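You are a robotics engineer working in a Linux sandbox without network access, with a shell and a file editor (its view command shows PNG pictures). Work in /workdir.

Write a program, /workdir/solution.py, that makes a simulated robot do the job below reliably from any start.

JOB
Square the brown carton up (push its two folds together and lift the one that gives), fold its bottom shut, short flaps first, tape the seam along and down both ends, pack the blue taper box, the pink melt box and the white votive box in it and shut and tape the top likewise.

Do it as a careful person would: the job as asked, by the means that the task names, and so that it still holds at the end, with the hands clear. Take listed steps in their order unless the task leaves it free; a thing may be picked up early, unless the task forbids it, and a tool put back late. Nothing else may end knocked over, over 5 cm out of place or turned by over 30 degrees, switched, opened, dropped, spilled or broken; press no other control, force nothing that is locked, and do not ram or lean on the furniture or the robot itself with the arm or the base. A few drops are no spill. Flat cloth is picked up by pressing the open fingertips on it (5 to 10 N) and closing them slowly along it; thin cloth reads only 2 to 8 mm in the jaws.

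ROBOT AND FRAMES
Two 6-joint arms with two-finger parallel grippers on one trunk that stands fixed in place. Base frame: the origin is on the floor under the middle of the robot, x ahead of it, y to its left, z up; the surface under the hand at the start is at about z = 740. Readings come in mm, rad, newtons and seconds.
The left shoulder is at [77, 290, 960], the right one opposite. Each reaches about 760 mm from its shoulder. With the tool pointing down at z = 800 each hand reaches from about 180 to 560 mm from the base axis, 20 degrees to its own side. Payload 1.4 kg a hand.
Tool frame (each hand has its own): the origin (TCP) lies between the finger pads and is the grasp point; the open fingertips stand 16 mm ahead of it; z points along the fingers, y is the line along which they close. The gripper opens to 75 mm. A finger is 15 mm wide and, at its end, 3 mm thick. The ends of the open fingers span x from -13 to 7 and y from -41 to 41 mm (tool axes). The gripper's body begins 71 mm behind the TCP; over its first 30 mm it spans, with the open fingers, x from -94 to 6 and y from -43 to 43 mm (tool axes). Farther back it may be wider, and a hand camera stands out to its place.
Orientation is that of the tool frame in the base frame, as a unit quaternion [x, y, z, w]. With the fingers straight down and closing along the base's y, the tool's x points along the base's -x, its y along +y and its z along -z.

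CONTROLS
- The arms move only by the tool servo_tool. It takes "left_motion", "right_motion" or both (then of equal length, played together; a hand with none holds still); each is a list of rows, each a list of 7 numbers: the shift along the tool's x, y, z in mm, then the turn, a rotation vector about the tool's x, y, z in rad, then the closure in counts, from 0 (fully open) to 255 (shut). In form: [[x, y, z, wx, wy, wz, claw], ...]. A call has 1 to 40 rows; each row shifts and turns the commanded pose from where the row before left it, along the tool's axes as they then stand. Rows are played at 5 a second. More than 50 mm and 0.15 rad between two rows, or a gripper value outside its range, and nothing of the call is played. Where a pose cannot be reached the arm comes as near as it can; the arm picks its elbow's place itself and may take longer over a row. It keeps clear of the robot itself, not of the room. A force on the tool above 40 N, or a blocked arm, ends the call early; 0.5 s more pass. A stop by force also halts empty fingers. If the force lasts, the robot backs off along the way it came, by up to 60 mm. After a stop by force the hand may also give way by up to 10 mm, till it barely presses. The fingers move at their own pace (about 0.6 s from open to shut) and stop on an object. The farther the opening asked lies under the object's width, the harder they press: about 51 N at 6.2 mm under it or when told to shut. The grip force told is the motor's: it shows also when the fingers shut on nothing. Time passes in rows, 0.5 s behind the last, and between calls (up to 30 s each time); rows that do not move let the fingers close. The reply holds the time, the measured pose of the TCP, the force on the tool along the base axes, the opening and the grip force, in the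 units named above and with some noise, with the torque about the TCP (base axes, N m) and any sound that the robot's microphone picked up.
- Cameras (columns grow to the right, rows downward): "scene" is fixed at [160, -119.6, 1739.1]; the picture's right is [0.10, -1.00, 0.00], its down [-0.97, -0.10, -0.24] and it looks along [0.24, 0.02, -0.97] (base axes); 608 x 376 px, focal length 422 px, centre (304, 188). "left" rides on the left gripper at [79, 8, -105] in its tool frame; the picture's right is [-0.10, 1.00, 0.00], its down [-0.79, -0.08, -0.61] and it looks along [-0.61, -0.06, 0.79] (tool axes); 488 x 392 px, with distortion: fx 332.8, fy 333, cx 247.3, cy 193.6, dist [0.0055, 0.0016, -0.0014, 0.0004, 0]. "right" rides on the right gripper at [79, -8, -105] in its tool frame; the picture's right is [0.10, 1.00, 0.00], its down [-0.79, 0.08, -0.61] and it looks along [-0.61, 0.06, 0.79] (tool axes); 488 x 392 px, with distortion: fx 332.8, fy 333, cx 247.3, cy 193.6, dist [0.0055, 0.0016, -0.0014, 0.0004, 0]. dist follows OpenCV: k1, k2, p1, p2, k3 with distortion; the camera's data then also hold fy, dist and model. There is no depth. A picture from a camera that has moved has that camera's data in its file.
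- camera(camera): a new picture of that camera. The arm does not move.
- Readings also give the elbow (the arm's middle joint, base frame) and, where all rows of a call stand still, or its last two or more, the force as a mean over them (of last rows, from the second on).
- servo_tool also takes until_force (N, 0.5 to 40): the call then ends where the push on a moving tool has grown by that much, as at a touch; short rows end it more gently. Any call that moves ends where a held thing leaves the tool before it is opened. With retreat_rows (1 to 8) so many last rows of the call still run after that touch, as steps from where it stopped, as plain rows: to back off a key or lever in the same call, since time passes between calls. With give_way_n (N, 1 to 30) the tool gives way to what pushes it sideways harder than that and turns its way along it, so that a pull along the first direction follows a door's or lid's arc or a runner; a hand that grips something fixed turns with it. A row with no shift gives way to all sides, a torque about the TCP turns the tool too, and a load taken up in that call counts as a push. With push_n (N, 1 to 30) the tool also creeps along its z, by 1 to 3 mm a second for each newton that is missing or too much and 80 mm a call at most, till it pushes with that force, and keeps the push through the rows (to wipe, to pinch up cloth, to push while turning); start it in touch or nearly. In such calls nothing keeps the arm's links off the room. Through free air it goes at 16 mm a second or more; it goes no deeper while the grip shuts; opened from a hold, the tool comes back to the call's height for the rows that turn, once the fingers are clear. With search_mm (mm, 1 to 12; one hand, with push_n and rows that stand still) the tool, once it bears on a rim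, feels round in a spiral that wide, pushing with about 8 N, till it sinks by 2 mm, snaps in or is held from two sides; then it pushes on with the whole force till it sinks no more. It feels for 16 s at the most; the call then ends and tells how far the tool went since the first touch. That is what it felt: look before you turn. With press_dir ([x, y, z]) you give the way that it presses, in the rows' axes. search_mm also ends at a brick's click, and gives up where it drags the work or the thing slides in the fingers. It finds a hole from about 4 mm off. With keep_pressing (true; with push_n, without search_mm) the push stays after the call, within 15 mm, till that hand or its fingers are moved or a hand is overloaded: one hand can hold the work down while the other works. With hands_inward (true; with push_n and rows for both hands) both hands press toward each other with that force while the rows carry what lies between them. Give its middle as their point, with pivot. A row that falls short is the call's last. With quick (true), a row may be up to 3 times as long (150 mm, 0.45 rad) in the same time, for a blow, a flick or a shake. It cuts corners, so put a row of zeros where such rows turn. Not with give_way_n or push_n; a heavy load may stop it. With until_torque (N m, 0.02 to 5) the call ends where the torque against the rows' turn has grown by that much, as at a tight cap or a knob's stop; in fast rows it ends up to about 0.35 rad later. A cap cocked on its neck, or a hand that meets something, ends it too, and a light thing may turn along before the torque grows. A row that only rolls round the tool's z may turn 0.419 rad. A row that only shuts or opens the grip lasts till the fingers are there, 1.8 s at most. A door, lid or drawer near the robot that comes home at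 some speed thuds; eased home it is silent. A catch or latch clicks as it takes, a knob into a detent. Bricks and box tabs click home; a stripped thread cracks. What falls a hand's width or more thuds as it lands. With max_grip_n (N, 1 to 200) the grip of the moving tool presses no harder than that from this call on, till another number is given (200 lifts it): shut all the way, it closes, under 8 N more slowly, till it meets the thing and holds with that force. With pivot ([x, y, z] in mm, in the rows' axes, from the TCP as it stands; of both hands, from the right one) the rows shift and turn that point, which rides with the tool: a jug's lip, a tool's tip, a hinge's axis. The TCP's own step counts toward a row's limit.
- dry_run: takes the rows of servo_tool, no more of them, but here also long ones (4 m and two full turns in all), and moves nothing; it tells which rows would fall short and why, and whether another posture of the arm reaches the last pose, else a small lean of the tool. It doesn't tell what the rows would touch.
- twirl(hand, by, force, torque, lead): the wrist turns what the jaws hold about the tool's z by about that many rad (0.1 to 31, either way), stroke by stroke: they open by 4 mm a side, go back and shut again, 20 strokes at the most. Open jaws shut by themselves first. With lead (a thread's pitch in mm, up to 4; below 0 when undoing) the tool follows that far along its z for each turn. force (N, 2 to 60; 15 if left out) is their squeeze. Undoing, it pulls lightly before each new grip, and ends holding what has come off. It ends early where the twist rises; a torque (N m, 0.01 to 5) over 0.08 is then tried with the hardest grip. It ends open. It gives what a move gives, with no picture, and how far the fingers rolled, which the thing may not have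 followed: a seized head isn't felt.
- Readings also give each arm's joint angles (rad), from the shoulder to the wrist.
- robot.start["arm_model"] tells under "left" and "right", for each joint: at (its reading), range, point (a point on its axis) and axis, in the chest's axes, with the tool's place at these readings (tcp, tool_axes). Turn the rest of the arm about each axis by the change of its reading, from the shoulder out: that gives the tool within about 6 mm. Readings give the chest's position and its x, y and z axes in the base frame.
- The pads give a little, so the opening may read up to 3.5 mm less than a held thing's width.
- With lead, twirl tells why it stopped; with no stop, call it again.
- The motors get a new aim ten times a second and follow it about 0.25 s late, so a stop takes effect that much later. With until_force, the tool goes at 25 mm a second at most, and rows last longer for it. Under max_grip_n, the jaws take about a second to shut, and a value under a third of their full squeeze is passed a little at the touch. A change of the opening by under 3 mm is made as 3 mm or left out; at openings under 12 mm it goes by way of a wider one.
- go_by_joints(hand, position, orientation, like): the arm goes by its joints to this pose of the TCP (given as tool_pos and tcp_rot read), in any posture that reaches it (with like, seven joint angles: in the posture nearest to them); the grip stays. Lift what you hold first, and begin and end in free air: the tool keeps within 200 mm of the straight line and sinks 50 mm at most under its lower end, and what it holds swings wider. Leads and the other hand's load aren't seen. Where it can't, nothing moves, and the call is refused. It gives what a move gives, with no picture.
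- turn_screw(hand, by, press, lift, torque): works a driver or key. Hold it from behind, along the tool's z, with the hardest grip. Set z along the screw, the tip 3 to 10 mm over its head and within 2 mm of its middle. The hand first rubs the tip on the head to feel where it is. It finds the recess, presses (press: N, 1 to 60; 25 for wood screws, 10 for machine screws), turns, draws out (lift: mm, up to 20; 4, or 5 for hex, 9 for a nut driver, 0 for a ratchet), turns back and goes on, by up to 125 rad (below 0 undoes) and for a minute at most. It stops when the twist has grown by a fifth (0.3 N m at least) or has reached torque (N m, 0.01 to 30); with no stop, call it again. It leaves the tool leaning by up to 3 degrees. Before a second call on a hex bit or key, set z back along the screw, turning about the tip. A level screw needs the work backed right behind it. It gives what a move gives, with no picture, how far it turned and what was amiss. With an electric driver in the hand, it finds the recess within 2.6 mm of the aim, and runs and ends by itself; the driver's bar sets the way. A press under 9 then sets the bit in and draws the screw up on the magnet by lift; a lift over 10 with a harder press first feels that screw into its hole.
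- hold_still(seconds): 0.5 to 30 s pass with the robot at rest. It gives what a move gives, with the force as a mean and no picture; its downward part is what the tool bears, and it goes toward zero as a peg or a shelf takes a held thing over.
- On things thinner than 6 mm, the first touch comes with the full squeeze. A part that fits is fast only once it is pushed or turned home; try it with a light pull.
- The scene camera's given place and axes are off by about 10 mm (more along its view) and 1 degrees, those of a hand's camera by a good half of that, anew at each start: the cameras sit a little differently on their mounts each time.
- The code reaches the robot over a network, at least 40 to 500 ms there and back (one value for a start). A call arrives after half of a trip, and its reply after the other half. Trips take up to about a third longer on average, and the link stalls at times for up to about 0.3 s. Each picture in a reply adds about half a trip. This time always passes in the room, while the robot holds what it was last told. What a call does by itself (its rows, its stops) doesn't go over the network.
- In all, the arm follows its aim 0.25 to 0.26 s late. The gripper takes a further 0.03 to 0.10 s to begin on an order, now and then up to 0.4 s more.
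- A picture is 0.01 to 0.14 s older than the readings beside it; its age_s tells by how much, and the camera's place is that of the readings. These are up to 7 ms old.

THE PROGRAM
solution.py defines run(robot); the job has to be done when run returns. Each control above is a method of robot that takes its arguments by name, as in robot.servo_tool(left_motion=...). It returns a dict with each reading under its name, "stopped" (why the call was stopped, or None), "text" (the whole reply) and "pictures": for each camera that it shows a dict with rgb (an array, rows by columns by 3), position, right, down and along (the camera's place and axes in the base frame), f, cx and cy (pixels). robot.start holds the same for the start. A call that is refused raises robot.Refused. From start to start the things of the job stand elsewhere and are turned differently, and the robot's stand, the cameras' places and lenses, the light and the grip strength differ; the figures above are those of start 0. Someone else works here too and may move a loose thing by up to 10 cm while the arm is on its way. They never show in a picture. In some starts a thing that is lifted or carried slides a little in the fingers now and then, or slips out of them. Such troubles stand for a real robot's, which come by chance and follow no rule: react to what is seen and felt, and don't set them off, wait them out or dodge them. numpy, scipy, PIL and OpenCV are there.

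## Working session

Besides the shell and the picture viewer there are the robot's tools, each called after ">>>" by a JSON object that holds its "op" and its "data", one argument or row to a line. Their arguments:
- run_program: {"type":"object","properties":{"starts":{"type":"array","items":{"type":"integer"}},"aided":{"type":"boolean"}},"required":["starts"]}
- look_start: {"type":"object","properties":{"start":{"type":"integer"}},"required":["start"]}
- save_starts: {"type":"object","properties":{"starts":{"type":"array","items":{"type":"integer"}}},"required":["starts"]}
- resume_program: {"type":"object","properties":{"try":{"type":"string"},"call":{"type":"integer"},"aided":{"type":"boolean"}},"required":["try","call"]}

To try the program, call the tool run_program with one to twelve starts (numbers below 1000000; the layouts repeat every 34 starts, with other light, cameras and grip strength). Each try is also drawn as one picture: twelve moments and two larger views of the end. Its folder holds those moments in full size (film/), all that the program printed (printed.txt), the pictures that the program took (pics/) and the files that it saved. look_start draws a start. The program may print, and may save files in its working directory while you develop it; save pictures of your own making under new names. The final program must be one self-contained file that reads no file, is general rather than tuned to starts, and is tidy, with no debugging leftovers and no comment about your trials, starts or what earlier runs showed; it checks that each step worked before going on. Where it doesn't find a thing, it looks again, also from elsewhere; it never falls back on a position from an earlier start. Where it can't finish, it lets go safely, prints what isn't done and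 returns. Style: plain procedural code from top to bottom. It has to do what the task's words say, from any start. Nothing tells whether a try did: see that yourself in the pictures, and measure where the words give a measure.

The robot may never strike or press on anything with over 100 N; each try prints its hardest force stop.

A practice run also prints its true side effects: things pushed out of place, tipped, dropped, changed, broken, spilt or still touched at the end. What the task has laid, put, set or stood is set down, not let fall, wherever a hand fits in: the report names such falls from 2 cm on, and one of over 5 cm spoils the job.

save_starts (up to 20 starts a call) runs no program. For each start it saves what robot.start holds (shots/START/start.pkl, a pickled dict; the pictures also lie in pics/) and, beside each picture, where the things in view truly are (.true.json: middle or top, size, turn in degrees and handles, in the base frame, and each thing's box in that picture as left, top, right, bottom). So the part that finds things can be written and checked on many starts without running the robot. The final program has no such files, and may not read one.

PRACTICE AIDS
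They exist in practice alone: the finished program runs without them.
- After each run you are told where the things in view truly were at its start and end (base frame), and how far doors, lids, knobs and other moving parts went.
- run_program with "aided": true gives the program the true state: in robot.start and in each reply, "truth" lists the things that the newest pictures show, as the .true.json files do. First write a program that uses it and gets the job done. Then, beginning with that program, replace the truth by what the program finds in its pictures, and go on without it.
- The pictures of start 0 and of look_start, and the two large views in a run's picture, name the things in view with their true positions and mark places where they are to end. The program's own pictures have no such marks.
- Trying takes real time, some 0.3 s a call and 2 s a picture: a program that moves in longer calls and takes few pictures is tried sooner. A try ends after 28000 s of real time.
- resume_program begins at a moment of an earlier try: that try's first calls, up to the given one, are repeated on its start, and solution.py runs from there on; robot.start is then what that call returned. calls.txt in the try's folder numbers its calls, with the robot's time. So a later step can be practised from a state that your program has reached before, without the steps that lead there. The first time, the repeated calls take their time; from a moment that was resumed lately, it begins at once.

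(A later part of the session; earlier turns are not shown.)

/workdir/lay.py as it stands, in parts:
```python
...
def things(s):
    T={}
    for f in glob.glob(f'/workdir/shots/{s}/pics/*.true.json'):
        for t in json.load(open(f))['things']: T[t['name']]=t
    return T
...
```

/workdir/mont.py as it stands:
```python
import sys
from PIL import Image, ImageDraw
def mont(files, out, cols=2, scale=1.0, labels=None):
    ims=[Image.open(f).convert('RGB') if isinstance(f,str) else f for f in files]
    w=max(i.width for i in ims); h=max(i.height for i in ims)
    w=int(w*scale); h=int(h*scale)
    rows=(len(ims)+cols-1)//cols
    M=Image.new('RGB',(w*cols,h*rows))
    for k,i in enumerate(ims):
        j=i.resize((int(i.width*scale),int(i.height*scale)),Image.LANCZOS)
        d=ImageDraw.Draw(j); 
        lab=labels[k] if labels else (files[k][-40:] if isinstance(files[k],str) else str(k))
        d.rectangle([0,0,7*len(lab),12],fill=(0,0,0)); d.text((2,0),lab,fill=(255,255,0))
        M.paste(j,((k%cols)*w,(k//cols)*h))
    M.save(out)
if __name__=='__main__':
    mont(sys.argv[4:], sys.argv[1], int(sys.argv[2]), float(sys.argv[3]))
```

```bash
cd /workdir && cat lib0.py && echo ------- && cat body.py && cat mk.sh && cat mock.py
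```

```text
import math, time, json, pickle, os
import numpy as np
import cv2
from scipy.spatial.transform import Rotation as Rot
np.set_printoptions(precision=1, suppress=True, linewidth=160)
S = {}
LOG = []
HANDS = ('left', 'right')
JOINTS = [0, 1, 3, 4, 5, 6]
X, Y, Z = np.eye(3)
def V(*a): return np.array(a, float)
def unit(v):
    v = np.asarray(v, float); return v / np.linalg.norm(v)
def frame(z, x):
    z = unit(z); x = np.asarray(x, float); x = unit(x - z * (x @ z))
    return np.column_stack([x, np.cross(z, x), z])
def rodr(a, t):
    K = np.array([[0, -a[2], a[1]], [a[2], 0, -a[0]], [-a[1], a[0], 0]])
    return np.eye(3) + math.sin(t) * K + (1 - math.cos(t)) * K @ K
def rot(axis, deg):
    return rodr(unit(axis), math.radians(deg))
def rotvec(R): return Rot.from_matrix(R).as_rotvec()
DOWN = frame([0, 0, -1], [-1, 0, 0])
def fk(h, q):
    m = S['arm'][h]
    R = np.eye(3); t = np.zeros(3); pts = []; axs = []
    for i in range(6):
        pts.append(R @ m['pt'][i] + t); axs.append(R @ m['ax'][i])
        Ri = rodr(m['ax'][i], q[i] - m['at'][i]); t = t + R @ (m['pt'][i] - Ri @ m['pt'][i]); R = R @ Ri
    return R @ m['p'] + t, R @ m['R'], np.array(pts), np.array(axs)
def ik(h, p, R, q0, it=40):
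    m = S['arm'][h]
    q = np.array(q0, float)
    for k in range(it):
        pp, RR, pts, axs = fk(h, q)
        e = np.r_[p - pp, 200 * rotvec(R @ RR.T)]
        if np.linalg.norm(e) < 0.1: break
        Jm = np.vstack([np.cross(axs, pp - pts).T, 200 * axs.T])
        dq = np.linalg.solve(Jm.T @ Jm + 30 * np.eye(6), Jm.T @ e)
        dq *= min(1, 0.4 / np.abs(dq).max())
        q = np.clip(q + dq, m['rng'][:, 0] + 0.02, m['rng'][:, 1] - 0.02)
    return q, np.linalg.norm(e)
def solve(h, p, R, q0):
    for seed in (q0, S['arm'][h]['at']):
        q, e = ik(h, p, R, seed, 80)
        if e < 2: return q
    print('UNREACHABLE end', h, p, R[:, 2] * 100, 'e %.0f' % e, np.degrees(q)); raise RuntimeError('unreachable')
def joints(h): return np.array(S['last'][h + '_joint angles'])[JOINTS]
def pose(h):
    r = S['last']
    return np.array(r[h + '_tool_pos'], float), Rot.from_quat(r[h + '_tcp_rot']).as_matrix()
LAG = np.radians([0.4, 1.0, 1.05, 1.3, 1.0, 0.85])
STIFF = np.array([80, 80, 80, 10, 10, 10.0])
def begin(robot, run=None, n=0):
    S['robot'] = robot; S['last'] = robot.start
    S['arm'] = {}; S['n'] = n; S['states'] = {}
    if isinstance(robot.start.get('truth'), list): S['seen'] = S['truth'] = {t['name']: t for t in robot.start['truth']}
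    if run:
        old = pickle.load(open('/workdir/runs/%s/states.pkl' % run, 'rb'))
        S['arm'] = old['arm']; S['states'] = {k: v for k, v in old['states'].items() if k <= n}
        S['hand'], S['mem'] = pickle.loads(S['states'][max(S['states'])])
        S['truth'] = {**(S['mem'].get('truth') or {}), **S.get('truth', {})}
        if 'left_tool_pos' not in S['last']: call('hold_still', seconds=0.5)
        return
    d = robot.start
    c = np.array(d['chest position']); S['hand'] = {}; S['mem'] = {}
    for h in HANDS:
        m = d['arm_model'][h]
        S['arm'][h] = dict(at=np.array(m['at'])[JOINTS], rng=np.array(m['range'])[JOINTS], pt=np.array(m['point'])[JOINTS] + c,
                           ax=np.array([unit(a) for a in np.array(m['axis'])[JOINTS]]), p=np.array(m['tcp']) + c, R=np.array(m['tool_axes']).T)
        S['hand'][h] = dict(side=np.zeros(6), claw=0, load=None)
        resync(h)
def keep():
    S['mem']['last'] = {k: v for k, v in S['last'].items() if k not in ('pictures', 'arm_model')}; S['mem']['truth'] = S.get('truth')
    S['states'][S['n']] = pickle.dumps((S['hand'], S['mem']))
    pickle.dump(dict(states=S['states'], arm=S['arm']), open('states.pkl', 'wb')); pickle.dump(LOG, open('log.pkl', 'wb'))
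def call(name, **kw):
    r = getattr(S['robot'], name)(**kw); S['n'] += 1
    if 'left_tool_pos' in r: S['last'] = r
    if isinstance(r.get('truth'), list):
        S['seen'] = {t['name']: t for t in r['truth']}; S['truth'] = {**S.get('truth', {}), **S['seen']}
    return r
def notes(r):
    return ' | '.join(l for l in r['text'].split('\n') if not (l.startswith(('left_', 'right_', 'time_s', 'chest', 'left joints', 'right joints', 'truth'))))
def between(a, b, t):
    return a[0] + (b[0] - a[0]) * t, a[1] @ Rot.from_rotvec(rotvec(a[1].T @ b[1]) * t).as_matrix()
def order(h, q, side, force=None):
    """The pose to command so that the soft joints come to q (and the tool pushes with force)."""
    load = S['hand'][h]['load']
    p, R, pts, axs = fk(h, q)
    tau = np.zeros(6)
    if load is not None: tau += np.cross(axs, p + R @ load[1] - pts) @ Z * load[0] / 1000
    if force is not None: tau += np.cross(axs, p + R @ force[1] - pts) @ force[0] / 1000
    rng = S['arm'][h]['rng']
    return fk(h, np.clip(q + LAG * side + tau / STIFF, rng[:, 0] + 0.005, rng[:, 1] - 0.005))[:2]
def blend(a, b, t):
    if a is None and b is None: return None
    a = a or (0 * b[0], b[1]); b = b or (0 * a[0], a[1])
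    return a[0] + (b[0] - a[0]) * t, a[1] + (b[1] - a[1]) * t
def resync(h):
    H = S['hand'][h]
    H['q'] = joints(h); H['goal'] = fk(h, H['q'])[:2]; H['aim'] = order(h, H['q'], H['side'], H.get('force'))
def goal(h): return S['hand'][h]['goal']
def spans(a, b, step, turn):
    return max(1, int(math.ceil(max(np.linalg.norm(a[0] - b[0]) / step, np.linalg.norm(rotvec(a[1].T @ b[1])) / turn) - 1e-6)))
def play(ways, step=30, turn=0.11, quiet=False, free=False, rest=0, swing=False, **kw):
    """ways: hand -> list of (p, R, claw, force); all of the same length"""
    hs = list(ways); seq = {}
    for h in hs:
        H = S['hand'][h]
        if free: resync(h)
        seq[h] = [dict(goal=H['goal'], aim=H['aim'], q=H['q'], side=H['side'], claw=H['claw'], force=H.get('force'))]
    for i in range(len(ways[hs[0]])):
        to = {}
        for h in hs:
            p, R, c, f = (list(ways[h][i]) + [None] * 3)[:4]
            a = seq[h][-1]
            to[h] = (a['goal'][0] if p is None else np.asarray(p, float), a['goal'][1] if R is None else R, a['claw'] if c is None else c, f)
        m = max(spans(seq[h][-1]['goal'], to[h], step, turn) for h in hs)
        frm = {h: seq[h][-1]['goal'] for h in hs}; f0 = {h: seq[h][-1]['force'] for h in hs}
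        if swing:
            qa = {h: seq[h][-1]['q'] for h in hs}; qb = {h: solve(h, *to[h][:2], qa[h]) for h in hs}
            m = max(m, *(int(np.abs(qb[h] - qa[h]).max() / (1.3 * turn)) for h in hs))
        for k in range(m):
            nxt = {}
            for h in hs:
                a = seq[h][-1]
                g = fk(h, qa[h] + (qb[h] - qa[h]) * (k + 1) / m)[:2] if swing else between(frm[h], to[h], (k + 1) / m)
                q, e = ik(h, *g, a['q'])
                if e > 2:
                    print('UNREACHABLE', h, 'way', i, 'row', k, 'of', m, g[0], g[1][:, 2] * 100, 'e %.0f' % e, np.degrees(q)); raise RuntimeError('unreachable')
                side = np.clip(a['side'] + (q - a['q']) / 0.003, -1, 1)
                f = blend(f0[h], to[h][3], (k + 1) / m)
                nxt[h] = dict(goal=g, q=q, side=side, claw=to[h][2], force=f, aim=order(h, q, side, f))
            parts = max(spans(seq[h][-1]['aim'], nxt[h]['aim'], 48, 0.145) for h in hs)
            for h in hs:
                a = seq[h][-1]
                seq[h] += [dict(nxt[h], aim=between(a['aim'], nxt[h]['aim'], (j + 1) / parts)) for j in range(parts)]
    for h in hs: seq[h] += [seq[h][-1]] * rest
    total = len(seq[hs[0]]) - 1
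    for i in range(0, total, 40):
        args = {}
        for h in hs:
            part = seq[h][i:i + 41]
            args[h + '_motion'] = [[*(a['aim'][1].T @ (b['aim'][0] - a['aim'][0])).tolist(), *rotvec(a['aim'][1].T @ b['aim'][1]).tolist(), b['claw']] for a, b in zip(part, part[1:])]
        r = call('servo_tool', **args, **kw)
        short = 'out of reach' in r['text']
        for h in hs:
            S['hand'][h].update(seq[h][min(i + 40, total)])
            if r['stopped'] or short or 'push_n' in kw or 'give_way_n' in kw: resync(h)
            if 'is now the measured' in r['text']: S['hand'][h].update(aim=pose(h), side=np.zeros(6), force=None)
            LOG.append(dict(h=h, qd=seq[h][min(i + 40, total)]['q'], side=S['hand'][h]['side'], q=joints(h), F=r[h + '_ft_force'], M=r[h + '_moment'], stopped=r['stopped'], n=S['n']))
        keep()
        if r['stopped'] or short: break
    if not quiet or notes(r):
        out = '#%d' % S['n']
        for h in hs:
            q, Q = pose(h); p, R = seq[h][-1]['goal']
            out += ' %s %s e%s r%s F%s w%.0f' % (h[0].upper(), ints(p), ints(q - p), ints(np.degrees(rotvec(Q @ R.T))), ints(r[h + '_ft_force']), r[h + '_gripper_width'])
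        print(out, notes(r))
    if short and not S.get('lenient'): raise RuntimeError('short')
    return r
def ints(v): return '(' + ','.join('%d' % round(a) for a in v) + ')'
def move(h, p=None, R=None, claw=None, **kw):
    return play({h: [(p, R, claw)]}, **kw)
def go(ways, tol=2.0, tries=2, **kw):
    """Free-air move that ends on its last poses by the readings."""
    r = play(ways, free=True, rest=1, quiet=True, **kw)
    ends = {h: goal(h) for h in ways}
    for k in range(tries):
        off = {h: [ends[h]] for h in ways if np.linalg.norm(pose(h)[0] - ends[h][0]) > tol or np.linalg.norm(rotvec(pose(h)[1].T @ ends[h][1])) > tol / 100}
        if not off or notes(r): break
        r = play(off, free=True, rest=1, quiet=True)
    return r
TIP = V(-3, 0, 16)
def push(p, R, f=None, claw=None):
    return (*tip(p, R), claw, None if f is None else (np.asarray(f, float), TIP))
def tip(p, R):
    """Tool pose that puts the fingertips at p."""
    return np.asarray(p, float) - R @ V(-3, 0, 16), R
def grip(h, claw, n=4, **kw):
    return play({h: [(None, None, claw)] * n}, **kw)
def look(c):
    r = call('camera', camera=c); keep()
    return r['pictures'][c]
def aim(h, target, direction, dist, xdir):
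    """Tool pose whose camera sees target from dist along direction in the free upper half of its picture."""
    s = 1 if h == 'left' else -1
    R = frame(direction, xdir) @ frame([-0.40, -0.04 * s, 0.92], [1, 0, 0]).T
    return np.asarray(target, float) - unit(direction) * dist - R @ V(79, 8 * s, -105), R
def tell(*names):
    for n in names:
        for k, t in (S['truth'] or {}).items():
            if n in k: print('   T', k.replace('brown carton', 'bc'), {a: b for a, b in t.items() if a in ('centre', 'top', 'yaw', 'tilt', 'now', 'handles', 'axis')})
def state(tag=''):
    T = S.get('seen', {}); out = '   ' + tag
    for k, t in sorted(T.items()):
        if k == 'brown carton': out += ' root%s y%d t%d' % (ints(t['centre']), t['yaw'], t['tilt'])
        elif k.startswith('brown carton') and 'now' in t and abs(t['now']) > 2.5 and 'back wall' not in k: out += ' %s=%d' % (''.join(w[0] for w in k.split()[2:]), t['now'])
        elif 'gun' in k and S.get('gun'): out += ' gun%s y%d t%d' % (ints(t['centre']), t['yaw'], t['tilt'])
        elif 'tape' in k and 'taper' not in k and 'gun' not in k: out += ' ' + str(t)
    print(out)
def ang(n): return S['truth'].get('brown carton ' + n, {}).get('now')
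def dry(ways):
    args = {}
    for h, way in ways.items():
        a = S['hand'][h]['aim']; rows = []
        for b in way:
            rows.append([*(a[1].T @ (b[0] - a[0])).tolist(), *rotvec(a[1].T @ b[1]).tolist(), S['hand'][h]['claw']]); a = b
        args[h + '_motion'] = rows
    r = S['robot'].dry_run(**args); S['n'] += 1
    return r['text']
def tipat(h):
    p, R = pose(h); return p + R @ TIP
def settle(h, p, R, tol=1.0, tries=5, log=False):
    """Creeps onto a pose by the readings, from one side for each joint."""
    H = S['hand'][h]
    for k in range(tries):
        now = pose(h); err = np.linalg.norm(now[0] + now[1] @ TIP - p - R @ TIP)
        if log: print('      settle', (now[0] + now[1] @ TIP - p - R @ TIP), np.degrees(rotvec(now[1] @ R.T)))
        if err < tol: break
        q0 = joints(h); q, e = ik(h, p, R, q0)
        q = q + q0 - ik(h, *now, q0)[0]
        d = q - q0
        d[np.abs(d) < np.radians([0.08, 0.08, 0.08, 0.15, 0.15, 0.4])] = 0
        side = np.where(d == 0, H['side'], H['side'] + 0.7 * (np.sign(d) - H['side']))
        a = order(h, q0, H['side']); b = order(h, q0 + 0.9 * d, side)
        rows = []
        for j in range(2):
            u, w = between(a, b, j / 2), between(a, b, (j + 1) / 2)
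            rows.append([*(u[1].T @ (w[0] - u[0])).tolist(), *rotvec(u[1].T @ w[1]).tolist(), H['claw']])
        call('servo_tool', **{h + '_motion': rows + [[0] * 6 + [H['claw']]]})
        moved = (joints(h) - q0) * np.sign(d) > np.maximum(0.25 * np.abs(d), np.radians(0.06))
        H['side'] = np.where(moved, np.sign(d), np.clip(side + 0.9 * d / LAG, -1, 1))
        resync(h)
    keep()
def cosd(a): return math.cos(math.radians(a))
def sind(a): return math.sin(math.radians(a))
def side_pose(h, c, e, psi, out=0, f=0, g=30, claw=0, cam=1):
    m = -e if h == 'left' else e
    a = np.cross(Z, e); rho = Z * cosd(psi) - a * sind(psi)
    R = frame(-m * cosd(g) - rho * sind(g), cam * rho)
    return push(c + m * (108.5 + out), R, -m * f, claw)
def both(*rows):
    return {h: [side_pose(h, *r) for r in rows] for h in HANDS}
def lying():
    t = S['truth']['brown carton']; e = rot(Z, t['yaw']) @ X; a = np.cross(Z, e); phi = ang('left wall') or ang('right wall') or 180 - ang('back wall')
    return V(*t['centre']) + Z * (3.5 + 150 * sind(phi)) + e * 150 * cosd(phi) - a * 50.5, e
def standing():
    t = S['truth']['brown carton']; e = rot(Z, t['yaw']) @ X; n = np.cross(Z, e); phi = ang('left wall') or ang('right wall') or 180 - ang('back wall')
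    return V(*t['centre']) + n * (1.75 + 75 * sind(phi)) + e * 75 * cosd(phi), e, n
def lean(h, p, tilt, x, az=None):
    """Fingers leaning away from the shoulder, tool x as near x as it goes."""
    d = unit((p - S['arm'][h]['pt'][0]) * [1, 1, 0]) if az is None else az
    return frame(d * sind(tilt) - Z * cosd(tilt), x)
from scipy.optimize import least_squares
def nearest(h, p, R, point=TIP, w=(1, 1, 0.5), margin=8):
    """The orientation nearest to R in which the arm brings a point of the tool to p; w weighs the turns about the tool's axes."""
    m = S['arm'][h]; lo, hi = m['rng'][:, 0] + np.radians(margin + V(0, 0, 10, 0, 0, 0)), m['rng'][:, 1] - math.radians(margin)
    W = 40 * np.diag(w) @ R.T
    def miss(q):
        pp, RR = fk(h, q)[:2]
        return np.r_[pp + RR @ point - p, W @ rotvec(RR @ R.T)]
    def slope(q):
        pp, RR, pts, axs = fk(h, q)
        return np.vstack([np.cross(axs, pp + RR @ point - pts).T, W @ axs.T])
    q = m['at'].copy(); q[5] = 0; d = p - m['pt'][0]; now = fk(h, q)
    q[0] += math.atan2(d[1], d[0]) - math.atan2(*(now[0] - m['pt'][0])[1::-1])
    fit = least_squares(miss, np.clip(q, lo, hi), slope, bounds=(lo, hi), xtol=1e-3, ftol=1e-4, max_nfev=60)
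    return fk(h, fit.x)[1]
def hinges():
    """name -> (middle of the upper hinge, inward normal) from the truth."""
    t = S['truth']['brown carton']; e = rot(Z, t['yaw']) @ X; phi = ang('left wall') or ang('right wall') or 180 - ang('back wall')
    n = rot(Z, phi) @ e; r = V(*t['centre']); m = np.cross(n, Z); k = np.cross(Z, e)
    return dict(left=(r - e * 105 + n * 75 + Z * 47, m), right=(r + e * 105 + n * 75 + Z * 47, -m), front=(r + Z * 50.5, k), back=(r + n * 150 + k * 3.5 + Z * 50.5, -k))
def pinch_pose(h, hinge, m, b, r=60, s=0, skew=None):
    d = Z * cosd(b) + m * sind(b); t = np.cross(Z, m)
    if t @ (hinge - S['arm'][h]['pt'][0]) < 0: t = -t
    p = hinge + d * r + t * s
    return p, frame(-d * cosd(skew) + t * sind(skew), -t)
def park(h):
    sg = 1 if h == 'left' else -1
    q = S['hand'][h]['q'].copy(); q[1] -= 0.15
    go({h: [fk(h, q)[:2], (V(300, 330 * sg, 1060), rot(Y, -20) @ DOWN)]}, swing=True, tries=0)
def along(h, hinge, m):
    t = np.cross(Z, m)
    return t if t @ (hinge - S['arm'][h]['pt'][0]) > 0 else -t
-------
def prebend(h, name, top=48, skew=30, s=15, lever=150, M=0.45, b0=0):
    hinge, m = hinges()[name]
    def P(b, r=55, load=0):
        p, R = pinch_pose(h, hinge, m, b, r, s, skew)
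        return p, R, None, (-Z * load * 1000 / lever, R.T @ (hinge + m * lever - p))
    go({h: [(*P(b0, 112)[:2], 100)]}, swing=True, tries=1)
    go({h: [P(b0)]}, tries=1); grip(h, 255, quiet=True); state(name)
    for b in np.linspace(b0, top, 6)[1:]:
        play({h: [P(b - 5, load=M), P(b, load=M)]}, step=8, rest=2, free=True); state('bent')
    play({h: [P(top - 12, load=M / 3)]}, step=8, rest=1, free=True); state('back'); play({h: [P(top - 16)[:2] + (60,)]}, rest=3, quiet=True); state('open')
    go({h: [P(top - 20, 125)]}, tries=0); state('clear')
def hook(h, name, steps, s=0):
    hinge, m = hinges()[name]; t = along(h, hinge, m)
    def at(d, z, f=0, tilt=15):
        p = hinge + m * d + Z * z + t * s
        return push(p, nearest(h, p, frame(-Z * cosd(tilt) - m * sind(tilt), -m), w=(0.3, 1, 1), margin=8), -Z * f, 255)
    go({h: [at(10, 115)]}, swing=True, tries=0); go({h: [at(*steps[0])]})
    for st in steps[1:]:
        r = play({h: [at(*st)]}, step=8, rest=2, free=True); state(str(st))
        if r['stopped']: break
    play({h: [at(48, 30, 3, 0)]}, step=10, free=True); go({h: [at(40, 60, 0, 0), at(35, 105, 0, 0)]}, tries=0); state('free')
def roof(s=-55):
    h = 'left'; H = hinges(); c = (H['front'][0] + H['back'][0]) / 2; m = H['back'][1]; t = along(h, c, m)
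    def at(z, w, off=0, f=0, tilt=0):
        p = c + t * s + Z * z + m * off
        return push(p, frame(rot(t, tilt * np.sign(np.cross(t, -Z) @ m)) @ (t * sind(30) - Z * cosd(30)), -t), -Z * f, int(255 * (1 - w / 75)))
    go({h: [at(100, 75, -11)]}, swing=True, tries=0); go({h: [at(70, 75, -11)]})
    for st in ((55, 75, -10, 2), (42, 70, -5, 6), (30, 58, 0, 10), (18, 46, 0, 12), (8, 38, 0, 13), (4, 34, 0, 14), (3, 34, 0, 14)):
        r = play({h: [at(*st)]}, step=8, rest=2, free=True); state(str(st))
def run(robot):
    begin(robot, '031_start18', 122); S['lenient'] = 1
    hook('left', 'front', [(10, 76), (18, 58, 4), (30, 48, 7), (42, 37, 8, 10), (52, 22, 8, 5), (55, 8, 8, 0)], s=-35)
    look('scene'); prebend('left', 'back', top=56, s=-25, b0=-5); look('scene'); roof(); look('scene'); look('left')
cat lib0.py body.py > solution.py && python mock.py "$@" | grep -E -A6 'MOCK|UNREACH|Error' | cut -c1-200 | tail -12
"""mock.py START | RUN CALL : runs solution.py on a kinematic stand-in (no physics)."""
import sys,glob,pickle,os,runpy,numpy as np,kin,lay,traceback
from scipy.spatial.transform import Rotation as Rot
class Mock:
    class Refused(Exception): pass
    def __init__(s,start,run=None,n=0):
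        s.M,s.start=kin.load(start); s.q={h:s.M[h]['at'].copy() for h in s.M}; s.truth=list(lay.things(start).values()); s.t=0; s.claw={h:0 for h in s.M}
        s.pics=s.start['pictures']
        if run:
            st=pickle.load(open(run+'/states.pkl','rb'))['states']; H,mem=pickle.loads(st[max(k for k in st if k<=n)])
            s.q={h:H[h]['q'] for h in H}; s.cmd={h:H[h]['aim'] for h in H}
            s.off={h:kin.ik(s.M[h],*H[h]['aim'],H[h]['q'])[0]-H[h]['q'] for h in H}
            if mem.get('truth'): s.truth=[dict(v,name=k) for k,v in mem['truth'].items()]
            s.start=s.reply()
        else:
            s.cmd={h:kin.fk(s.M[h],s.q[h])[:2] for h in s.M}; s.start=dict(s.start,truth=s.truth)
    def reply(s):
        r=dict(time_s=s.t,stopped=None,text='',pictures={},truth=s.truth)
        for h in s.M:
            p,R=kin.fk(s.M[h],s.q[h])[:2]
            r.update({h+'_tool_pos':p.tolist(),h+'_tcp_rot':Rot.from_matrix(R).as_quat().tolist(),h+'_ft_force':[0,0,0],h+'_moment':[0,0,0],h+'_gripper_width':75-s.claw[h]/255*75,h+'_finger_force':0,h+'_joint angles':np.insert(s.q[h],2,0).tolist()})
        return r
    def servo_tool(s,**kw):
        LAG=np.radians([0.4,1.0,1.05,1.3,1.0,0.85])
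        for h in s.M:
            rows=kw.get(h+'_motion') or []
            assert len(rows)<=40
            for r in rows:
                assert np.linalg.norm(r[:3])<=50 and np.linalg.norm(r[3:6])<=0.15 and 0<=r[6]<=255,r
                p,R=s.cmd[h]; s.cmd[h]=(p+R@r[:3],R@Rot.from_rotvec(r[3:6]).as_matrix()); s.claw[h]=r[6]
                q,e=kin.ik(s.M[h],*s.cmd[h],s.q[h])
                if e>3: print('MOCK: out of reach',h,s.cmd[h][0],e)
                s.q[h]=np.clip(s.q[h],q-LAG,q+LAG)
        s.t+=0.8+0.2*max(len(kw.get(h+'_motion') or []) for h in s.M)
        return s.reply()
    def hold_still(s,seconds): s.t+=seconds; return s.reply()
    def camera(s,camera): return dict(pictures={camera:s.pics[camera]},text='',truth=s.truth)
if len(sys.argv)>2:
    run=glob.glob('/workdir/runs/%s*'%sys.argv[1])[0]; r=Mock(int(run.split('start')[1])%34,run,int(sys.argv[2]))
else: r=Mock(int(sys.argv[1]))
os.makedirs('/tmp/mock',exist_ok=True); os.chdir('/tmp/mock')
try: runpy.run_path('/workdir/solution.py')['run'](r); print('MOCK OK, time %.0f'%r.t)
except Exception: print(traceback.format_exc()[-400:])
```

```bash
cd /workdir && sed -i "s/prebend('left', 'back', top=56, s=-25, b0=-5)/prebend('left', 'back', top=56, s=-40, skew=38, b0=-5)/" body.py && sh mk.sh 031 122
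```

```text
MOCK OK, time 55
```

>>> {"op": "resume_program", "data": {
  "try": "runs/031_start18",
  "call": 122,
  "aided": true
}}

```text
start 18: the program ran to its end; ended at 330 s after 39 calls; force stops 0; side effects: carton back is still touched; carton back bottom is still touched; carton right bottom is still touched; picture: runs/033_start18/film.png
truly, at the start (base frame, mm): brown carton middle [428.0, -55.0, 742.0], turned -90.0 degrees; blue taper box middle [398.0, 200.0, 753.0], turned 2.0 degrees; brown carton inside top [383.0, -55.0, 818.0], turned -90.0 degrees; pink melt box middle [396.0, 118.0, 757.0], turned 5.0 degrees; white votive box middle [628.0, 174.0, 760.0], turned -110.0 degrees; purple wax rosette middle [398.0, 336.0, 766.0], turned 132.0 degrees; teal wax rosette middle [458.0, 336.0, 766.0], turned -154.0 degrees; brown carton front bottom flap middle [339.0, -55.0, 742.0], turned to 0.0 degrees (shut 90.0, open 0.0); brown carton left bottom flap middle [343.0, -25.0, 748.0], turned to 0.0 degrees (shut 90.0, open 0.0); pink wax bloom middle [398.0, 394.0, 766.0], turned 95.0 degrees; brown carton back bottom flap middle [339.0, -205.0, 751.0], turned to 0.0 degrees (shut 90.0, open 0.0); plant board middle [458.0, 365.0, 750.0], turned -90.0 degrees; tall wax cactus middle [518.0, 365.0, 782.0], turned -117.0 degrees; brown carton left wall middle [428.0, -25.0, 748.0], turned to 2.0 degrees (shut 90.0, open 0.0); brown carton back wall middle [428.0, -205.0, 751.0], turned to 178.0 degrees (shut 90.0, open 0.0); brown carton left top flap middle [513.0, -25.0, 748.0], turned to 0.0 degrees (shut 90.0, open 0.0)
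truly, at the end (base frame, mm): brown carton middle [551.0, -61.0, 866.0], turned 121.0 degrees; blue taper box middle [398.0, 200.0, 753.0], turned 2.0 degrees; brown carton inside top [485.0, -100.0, 911.0], turned 121.0 degrees; pink melt box middle [393.0, 131.0, 757.0], turned 7.0 degrees; white votive box middle [628.0, 174.0, 760.0], turned -110.0 degrees; brown carton right bottom flap middle [451.0, -41.0, 918.0], turned to 83.4 degrees (shut 90.0, open 0.0); brown carton back bottom flap middle [431.0, -133.0, 953.0], turned to 20.8 degrees (shut 90.0, open 0.0); brown carton right wall middle [431.0, -9.0, 866.0], turned to 90.2 degrees (shut 90.0, open 0.0); brown carton back wall middle [419.0, -140.0, 866.0], turned to 89.8 degrees (shut 90.0, open 0.0); brown carton front bottom flap middle [541.0, -68.0, 953.0], turned to 19.1 degrees (shut 90.0, open 0.0); brown carton left bottom flap middle [520.0, -160.0, 917.0], turned to 84.7 degrees (shut 90.0, open 0.0); brown carton right top flap middle [431.0, -9.0, 782.0], turned to -0.0 degrees (shut 90.0, open 0.0); brown carton back top flap middle [419.0, -141.0, 778.0], turned to -1.7 degrees (shut 90.0, open 0.0); brown carton left wall middle [540.0, -193.0, 866.0], turned to 90.2 degrees (shut 90.0, open 0.0); brown carton front top flap middle [550.0, -62.0, 778.0], turned to 1.8 degrees (shut 90.0, open 0.0); brown carton left top flap middle [540.0, -193.0, 782.0], turned to 0.0 degrees (shut 90.0, open 0.0)
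truly, parts that move: brown carton front bottom flap turns from 90 (shut) to 0 (open) degrees: 0 at the start, -1.2 to 51.2 on the way, 19.1 at the end; brown carton left bottom flap turns from 90 (shut) to 0 (open) degrees: 0 at the start, 0 to 88.8 on the way, 84.7 at the end; brown carton back bottom flap turns from 90 (shut) to 0 (open) degrees: 0 at the start, -8.4 to 46.5 on the way, 20.8 at the end; brown carton left wall turns from 90 (shut) to 0 (open) degrees: 2 at the start, 2 to 91.8 on the way, 90.2 at the end; brown carton back wall turns from 90 (shut) to 0 (open) degrees: 178 at the start, 88.2 to 178 on the way, 89.8 at the end; brown carton left top flap turns from 90 (shut) to 0 (open) degrees: 0 at the start, 0 to 0 on the way, 0 at the end; brown carton right wall turns from 90 (shut) to 0 (open) degrees: 87.4 at the start, 87.4 to 91.8 on the way, 90.2 at the end; brown carton right bottom flap turns from 90 (shut) to 0 (open) degrees: 80.1 at the start, 80 to 92 on the way, 83.4 at the end
6) y134 t90 bbf=-8 btf=2 fbf=51 lbf=88 lw=87 rbf=85 rw=87
#130 L (476,-32,954) e(1,6,-9) r(2,0,0) F(-2,4,4) w0 
   (52, 22, 8, 5) root(511,-46,866) y136 t90 bbf=-8 btf=3 fbf=50 lbf=88 lw=87 rbf=85 rw=87
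#131 L (475,-34,940) e(3,-3,3) r(-1,-1,0) F(-6,6,2) w0 
   (55, 8, 8, 0) root(506,-62,866) y135 t90 bbf=-8 btf=2 fbf=45 lbf=88 lw=87 rbf=84 rw=87
#132 L (480,-28,962) e(-2,-3,-8) r(0,0,-1) F(2,-2,0) w0 
   free root(492,-65,866) y138 t90 bbf=-8 fbf=26 lbf=88 lw=87 rbf=80 rw=87
   back root(496,-70,868) y136 t91 bbf=-8 fbf=26 lbf=88 lw=87 rbf=80 rw=87
#140 L (359,-143,971) e(1,0,1) r(-1,0,1) F(4,-6,6) w2 
   bent root(495,-68,866) y137 t90 bbf=3 fbf=26 lbf=87 lw=87 rbf=80 rw=87
#141 L (367,-134,968) e(-2,-1,4) r(0,0,-1) F(4,-6,6) w2 
   bent root(492,-68,868) y135 t90 bbf=14 fbf=20 lbf=85 lw=89 rbf=80 rw=89
#142 L (374,-126,963) e(1,0,6) r(0,-1,0) F(3,-4,7) w3 
   bent root(492,-65,869) y136 t90 bbf=26 fbf=13 lbf=85 lw=90 rbf=81 rw=90
#143 L (380,-119,956) e(0,1,7) r(-1,0,0) F(1,0,8) w3 
   bent root(489,-63,869) y136 t90 bbf=39 fbf=8 lbf=88 lw=91 rbf=83 rw=91
#144 L (385,-114,947) e(8,1,15) r(0,-1,2) F(0,2,13) w3 
   bent root(494,-60,868) y139 t87 bbf=46 fbf=9 ftf=-3 lbf=88 lw=91 rbf=85 rw=91
#145 L (380,-119,956) e(-4,-8,5) r(-4,1,-2) F(0,1,4) w3 
   back root(487,-78,868) y134 t90 bbf=43 btf=5 fbf=18 lbf=87 lw=91 rbf=85 rw=91
   open root(497,-70,866) y131 t90 bbf=22 fbf=19 lbf=85 lw=88 rbf=92 rw=88
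   clear root(497,-69,866) y130 t90 bbf=21 fbf=19 lbf=85 lw=88 rbf=85 rw=88
#153 L (387,-73,984) e(-5,5,-9) r(2,1,0) F(4,-7,3) w75 
   (55, 75, -10, 2) root(507,-66,866) y128 t90 bbf=23 fbf=19 lbf=84 lw=89 rbf=83 rw=89
#154 L (391,-70,971) e(-10,7,-13) r(2,3,0) F(2,-4,3) w70 
   (42, 70, -5, 6) root(516,-62,866) y126 t90 bbf=22 fbf=19 lbf=84 lw=89 rbf=82 rw=89
#155 L (395,-67,959) e(-9,13,-12) r(4,3,0) F(1,-4,3) w58 
   (30, 58, 0, 10) root(531,-58,866) y121 t90 bbf=22 fbf=19 lbf=84 lw=90 rbf=82 rw=90
#156 L (395,-67,947) e(-10,10,-12) r(3,3,0) F(1,-1,4) w46 
   (18, 46, 0, 12) root(538,-57,866) y120 t90 bbf=22 fbf=19 lbf=84 lw=90 rbf=82 rw=90
#157 L (395,-67,937) e(-2,3,-3) r(1,1,0) F(2,-3,9) w38 
   (8, 38, 0, 13) root(548,-61,866) y120 t90 bbf=21 fbf=19 lbf=84 lw=90 rbf=82 rw=90
#158 L (395,-67,933) e(-2,2,1) r(1,0,0) F(2,-2,10) w34 
   (4, 34, 0, 14) root(551,-61,866) y121 t90 bbf=21 fbf=19 lbf=84 lw=89 rbf=83 rw=89
#159 L (395,-67,932) e(-1,1,1) r(0,0,0) F(0,-2,11) w34 
   (3, 34, 0, 14) root(551,-61,866) y121 t90 bbf=20 fbf=19 lbf=84 lw=90 rbf=83 rw=90
```

View /workdir/runs/033_start18/film.png

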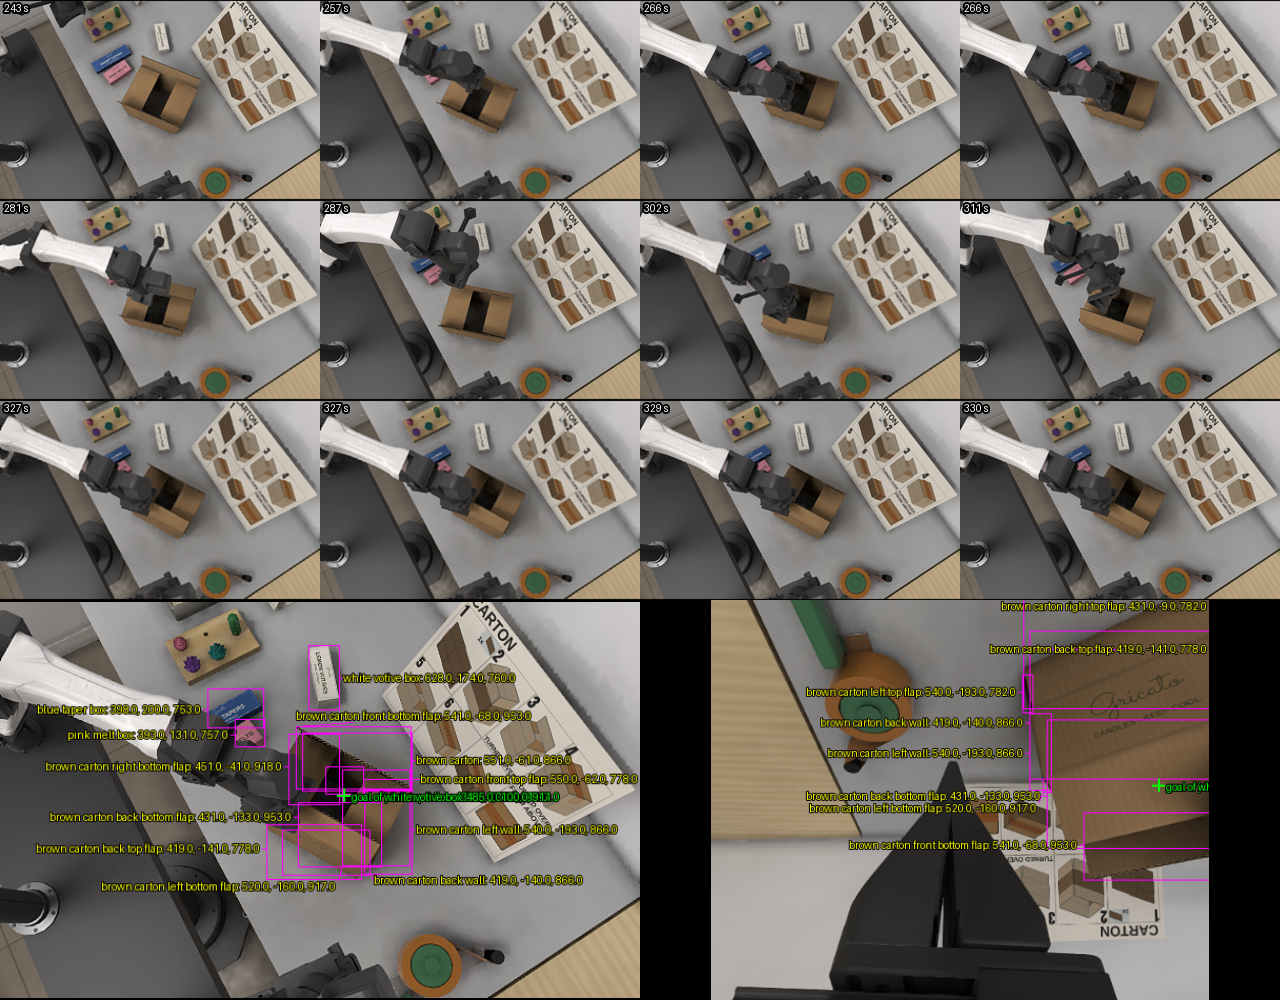

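```bash
cd /workdir && cat runs/033_start18/printed.txt | head -30; ls runs/033_start18/pics runs/033_start18/film; cat show.py
```

```text
#127 L (499,-11,990) e(-1,2,4) r(-1,0,0) F(0,1,1) w0 
   (18, 58, 4) root(539,-28,866) y132 t90 bbf=-8 fbf=24 lbf=88 lw=87 rbf=80 rw=87
#128 L (490,-19,980) e(-3,1,5) r(0,0,0) F(-4,4,4) w0 
   (30, 48, 7) root(540,-28,866) y132 t90 bbf=-8 fbf=36 lbf=88 lw=87 rbf=82 rw=87
#129 L (482,-26,969) e(-3,3,-6) r(0,2,1) F(-1,2,6) w0 
   (42, 37, 8, 10) root(530,-32,866) y134 t90 bbf=-8 btf=2 fbf=51 lbf=88 lw=87 rbf=85 rw=87
#130 L (476,-32,954) e(1,6,-9) r(2,0,0) F(-2,4,4) w0 
   (52, 22, 8, 5) root(511,-46,866) y136 t90 bbf=-8 btf=3 fbf=50 lbf=88 lw=87 rbf=85 rw=87
#131 L (475,-34,940) e(3,-3,3) r(-1,-1,0) F(-6,6,2) w0 
   (55, 8, 8, 0) root(506,-62,866) y135 t90 bbf=-8 btf=2 fbf=45 lbf=88 lw=87 rbf=84 rw=87
#132 L (480,-28,962) e(-2,-3,-8) r(0,0,-1) F(2,-2,0) w0 
   free root(492,-65,866) y138 t90 bbf=-8 fbf=26 lbf=88 lw=87 rbf=80 rw=87
   back root(496,-70,868) y136 t91 bbf=-8 fbf=26 lbf=88 lw=87 rbf=80 rw=87
#140 L (359,-143,971) e(1,0,1) r(-1,0,1) F(4,-6,6) w2 
   bent root(495,-68,866) y137 t90 bbf=3 fbf=26 lbf=87 lw=87 rbf=80 rw=87
#141 L (367,-134,968) e(-2,-1,4) r(0,0,-1) F(4,-6,6) w2 
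   bent root(492,-68,868) y135 t90 bbf=14 fbf=20 lbf=85 lw=89 rbf=80 rw=89
#142 L (374,-126,963) e(1,0,6) r(0,-1,0) F(3,-4,7) w3 
   bent root(492,-65,869) y136 t90 bbf=26 fbf=13 lbf=85 lw=90 rbf=81 rw=90
#143 L (380,-119,956) e(0,1,7) r(-1,0,0) F(1,0,8) w3 
   bent root(489,-63,869) y136 t90 bbf=39 fbf=8 lbf=88 lw=91 rbf=83 rw=91
#144 L (385,-114,947) e(8,1,15) r(0,-1,2) F(0,2,13) w3 
   bent root(494,-60,868) y139 t87 bbf=46 fbf=9 ftf=-3 lbf=88 lw=91 rbf=85 rw=91
#145 L (380,-119,956) e(-4,-8,5) r(-4,1,-2) F(0,1,4) w3 
   back root(487,-78,868) y134 t90 bbf=43 btf=5 fbf=18 lbf=87 lw=91 rbf=85 rw=91
   open root(497,-70,866) y131 t90 bbf=22 fbf=19 lbf=85 lw=88 rbf=92 rw=88
   clear root(497,-69,866) y130 t90 bbf=21 fbf=19 lbf=85 lw=88 rbf=85 rw=88
#153 L (387,-73,984) e(-5,5,-9) r(2,1,0) F(4,-7,3) w75 
   (55, 75, -10, 2) root(507,-66,866) y128 t90 bbf=23 fbf=19 lbf=84 lw=89 rbf=83 rw=89
#154 L (391,-70,971) e(-10,7,-13) r(2,3,0) F(2,-4,3) w70 
runs/033_start18/film:
00_243s.png
01_257s.png
02_266s.png
03_266s.png
04_281s.png
05_287s.png
06_302s.png
07_311s.png
08_327s.png
09_327s.png
10_329s.png
11_330s.png

runs/033_start18/pics:
166_scene.json
166_scene.png
179_scene.json
179_scene.png
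194_scene.json
194_scene.png
207_scene.json
207_scene.png
208_left.json
208_left.png
import sys,glob
from mont import mont
# show.py run first count [cols] [scale] [filter]
run=glob.glob('runs/%s*'%sys.argv[1])[0]
flt=sys.argv[6] if len(sys.argv)>6 else ''
fs=[f for f in sorted(glob.glob(run+'/pics/*.png')) if not f.split('/')[-1].startswith('000') and any(x in f for x in flt.split(','))]
a=int(sys.argv[2]);n=int(sys.argv[3]); fs=fs[a:][:n]
mont(fs,'view/m.png',int(sys.argv[4]) if len(sys.argv)>4 else 3,float(sys.argv[5]) if len(sys.argv)>5 else 1.0,[f.split('/')[-1] for f in fs])
```

```bash
cd /workdir; cat t2.py; cat kin.py; cat cam.py; cat lay.py; ls view | head -50
```

```text
from kin import *
import sys
M,d=load(0)
X,Y,Z=np.eye(3)
cd=lambda a:math.cos(math.radians(a)); sd=lambda a:math.sin(math.radians(a))
def sol(h,p,R,seeds):
    m=M[h]; b=(None,1e9)
    for seed in seeds:
        r=ik(m,p,R,seed,30)
        if r[1]<b[1]: b=r
        if b[1]<1: break
    return b
def gunpose(P,s,al,tau,cam,L=190):
    u=-(s*cd(al)+Z*sd(al)); v=-s*sd(al)+Z*cd(al); w=np.cross(u,v)
    return P-u*L+v*35, frame(-w*cd(tau)+u*sd(tau),cam*(u*cd(tau)+w*sd(tau)))
seeds=[np.radians([0,30,70,40,130,90]),np.radians([0,30,70,40,130,-90]),np.radians([0,30,70,0,90,0])]
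for c in ((420,-60),(460,-130),(460,-200)):
 for cam in (-1,1):
  for tau in (20,45,65):
    for ang in ((-15,0,15,30) if cam<0 else (-90,-60,-30,0)):
        s=-rot(Z,ang)@X; out=''
        for top in (925,850):
            C=np.array([*c,top]); 
            for P,al in ((C-s*121-Z*50,85),(C-s*110+Z*12,80),(C+s*110+Z*12,45),(C+s*121-Z*55,40),(C+s*121-Z*55,70)):
                q,e=sol('right',*gunpose(P,s,al,tau,cam),seeds)
                out+=' %3d'%margin(M['right'],q) if e<1 else '   .'
            out+=' |'
        if out.count('.')<=4: print(c,'cam',cam,'tau',tau,'ang %3d'%ang,out)
import numpy as np, math, pickle
from scipy.spatial.transform import Rotation as Rot
np.set_printoptions(precision=2, suppress=True, linewidth=160)
def rodr(a,t):
    K=np.array([[0,-a[2],a[1]],[a[2],0,-a[0]],[-a[1],a[0],0]])
    return np.eye(3)+math.sin(t)*K+(1-math.cos(t))*K@K
J=[0,1,3,4,5,6]
def load(s=0):
    d=pickle.load(open(f'/workdir/shots/{s}/start.pkl','rb'))
    M={}
    for h in('left','right'):
        m=d['arm_model'][h]
        c=np.array(d['chest position'])
        M[h]=dict(at=np.array(m['at'])[J],rng=np.array(m['range'])[J],pt=np.array(m['point'])[J]+c,ax=np.array([a/np.linalg.norm(a) for a in np.array(m['axis'])[J]]),p=np.array(m['tcp'])+c,R=np.array(m['tool_axes']).T)
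    return M,d
def fk(m,q):
    R=np.eye(3);t=np.zeros(3);pts=[];axs=[]
    for i in range(6):
        pts.append(R@m['pt'][i]+t);axs.append(R@m['ax'][i])
        Ri=rodr(m['ax'][i],q[i]-m['at'][i]);t=t+R@(m['pt'][i]-Ri@m['pt'][i]);R=R@Ri
    return R@m['p']+t,R@m['R'],np.array(pts),np.array(axs)
def ik(m,p,R,q0,it=60):
    q=np.array(q0,float)
    for k in range(it):
        pp,RR,pts,axs=fk(m,q)
        e=np.r_[p-pp,200*Rot.from_matrix(R@RR.T).as_rotvec()]
        if np.linalg.norm(e)<0.05:break
        Jm=np.vstack([np.cross(axs,pp-pts).T,200*axs.T])
        dq=np.linalg.solve(Jm.T@Jm+30*np.eye(6),Jm.T@e)
        dq*=min(1,0.4/np.abs(dq).max())
        q=np.clip(q+dq,m['rng'][:,0],m['rng'][:,1])
    return q,np.linalg.norm(e)
def unit(v):
    v = np.asarray(v, float); return v / np.linalg.norm(v)
def frame(z, x):
    z = unit(z); x = np.asarray(x, float); x = unit(x - z * (x @ z))
    return np.column_stack([x, np.cross(z, x), z])
def rot(axis, deg):
    return Rot.from_rotvec(unit(axis) * math.radians(deg)).as_matrix()
DOWN = frame([0, 0, -1], [-1, 0, 0])
def margin(m,q): return np.degrees(np.minimum(q-m['rng'][:,0],m['rng'][:,1]-q).min())
if __name__=='__main__':
    M,d=load(0)
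    for h in M:
        m=M[h]
        p,R,pts,axs=fk(m,np.zeros(6)); print(h,'zero',p,'\n',R,'\n',pts,'\n',axs)
        print(Rot.from_quat(d[h+'_tcp_rot']).as_matrix()-m['R'])
    print(fk(M['left'],np.array([-0.466, -0.047, 0.0, 1.803, 1.368, 1.567, -0.436])[J])[:2])
    m=M['right']
    print('pitch range (deg, + = fingers tilt back toward the shoulder) by radius and z')
    for z in (760,800,850,900,950,1000,1050):
        row=[]
        for r in (150,200,250,300,350,400,450,500,550,600):
            ok=[a for a in range(-120,61,5) if ik(m,np.array([60+r,-300,z]),rot([0,1,0],a)@DOWN,m['at'])[1]<1]
            row.append('%4d..%3d'%(min(ok),max(ok)) if ok else '    -    ')
        print(z,' '.join(row))
import numpy as np, json, cv2
def loadcam(f):
    c=json.load(open(f[:-4]+'.json')); 
    for k in('position','right','down','along'): c[k]=np.array(c[k])
    c['rgb']=cv2.imread(f)[:,:,::-1]
    return c
def ray(c,u,v):
    x=(u-c['cx'])/c['f'];y=(v-c['cy'])/c.get('fy',c['f'])
    return c['right']*x+c['down']*y+c['along']
def onz(c,u,v,z):
    d=ray(c,u,v);return c['position']+d*(z-c['position'][2])/d[2]
def proj(c,P):
    d=np.asarray(P,float)-c['position'];z=d@c['along']
    return np.stack([c['cx']+c['f']*(d@c['right'])/z,c['cy']+c.get('fy',c['f'])*(d@c['down'])/z],-1)
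def ortho(c,z,x0,x1,y0,y1,s=3,grid=50):
    xs=np.arange(x1,x0,-1/s);ys=np.arange(y1,y0,-1/s)
    X,Y=np.meshgrid(xs,ys,indexing='ij')
    uv=proj(c,np.stack([X,Y,np.full_like(X,z)],-1)).astype(np.float32)
    im=cv2.remap(np.ascontiguousarray(c['rgb']),uv[...,0],uv[...,1],cv2.INTER_CUBIC)
    if grid:
        for x in range(int(np.ceil(x0/grid))*grid,int(x1),grid):
            r=int((x1-x)*s);cv2.line(im,(0,r),(im.shape[1],r),(0,0,255),1);cv2.putText(im,str(x),(0,r-2),0,0.4,(255,0,0))
        for y in range(int(np.ceil(y0/grid))*grid,int(y1),grid):
            r=int((y1-y)*s);cv2.line(im,(r,0),(r,im.shape[0]),(0,0,255),1);cv2.putText(im,str(y),(r,10),0,0.4,(255,0,0))
    return im
import json,glob,numpy as np
def things(s):
    T={}
    for f in glob.glob(f'/workdir/shots/{s}/pics/*.true.json'):
        for t in json.load(open(f))['things']: T[t['name']]=t
    return T
REF={'purple wax rosette':(348,286),'teal wax rosette':(408,286),'pink wax bloom':(348,344),'plant board':(408,315),'green tape gun':(412,-493),'carton leaflet':(767,-180),'tall wax cactus':(468,315)}
def shift(T):
    for k,v in REF.items():
        if k in T: return np.array(T[k]['centre'][:2])-v
if __name__=='__main__':
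  for s in range(34):
    T=things(s); d=shift(T)
    f=lambda n: '%4d %4d %4d'%(*T[n]['centre'][:2],T[n]['yaw']) if n in T else '   -    -    -'
    print('%2d'%s,'d',d if d is None else '%4d %4d'%tuple(d),'| C',f('brown carton'),'| B',f('blue taper box'),'| P',f('pink melt box'),'| W',f('white votive box'),'| G',f('green tape gun'))
  names={}
  for s in range(34):
    T=things(s); d=shift(T)
    for k,t in T.items():
        if 'brown' not in k and ' box' not in k and 'centre' in t and d is not None: names.setdefault(k,[]).append([*(np.array(t['centre'][:2])-d),t['centre'][2],t.get('yaw',0),*t.get('size',[0,0,0])])
  for k,v in names.items(): print(k,len(v),np.min(v,0),np.max(v,0)[:4])
card.png
m.png
m1.png
m2.png
```

```bash
cd /workdir && python -c "
import lay
T=lay.things(18)
for k,t in T.items():
    if 'gun' in k or 'tape' in k: print(t)
print(list(T))
"; ls shots/18/pics; cat mont.py
```

```text
{'name': 'blue taper box', 'centre': [398.0, 200.0, 753.0], 'size': [165.0, 48.0, 26.0], 'yaw': 2.0, 'tilt': 0, 'foot_top_z': [740.0, 766.0], 'box': [210, -8, 299, 165]}
['brown carton', 'blue taper box', 'brown carton inside', 'pink melt box', 'white votive box', 'purple wax rosette', 'teal wax rosette', 'brown carton front bottom flap', 'brown carton left bottom flap', 'pink wax bloom', 'brown carton back bottom flap', 'plant board', 'tall wax cactus', 'brown carton left wall', 'brown carton back wall', 'brown carton left top flap']
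000_left.json
000_left.png
000_left.true.json
000_right.json
000_right.png
000_right.true.json
000_scene.json
000_scene.png
000_scene.true.json
import sys
from PIL import Image, ImageDraw
def mont(files, out, cols=2, scale=1.0, labels=None):
    ims=[Image.open(f).convert('RGB') if isinstance(f,str) else f for f in files]
    w=max(i.width for i in ims); h=max(i.height for i in ims)
    w=int(w*scale); h=int(h*scale)
    rows=(len(ims)+cols-1)//cols
    M=Image.new('RGB',(w*cols,h*rows))
    for k,i in enumerate(ims):
        j=i.resize((int(i.width*scale),int(i.height*scale)),Image.LANCZOS)
        d=ImageDraw.Draw(j); 
        lab=labels[k] if labels else (files[k][-40:] if isinstance(files[k],str) else str(k))
        d.rectangle([0,0,7*len(lab),12],fill=(0,0,0)); d.text((2,0),lab,fill=(255,255,0))
        M.paste(j,((k%cols)*w,(k//cols)*h))
    M.save(out)
if __name__=='__main__':
    mont(sys.argv[4:], sys.argv[1], int(sys.argv[2]), float(sys.argv[3]))
```

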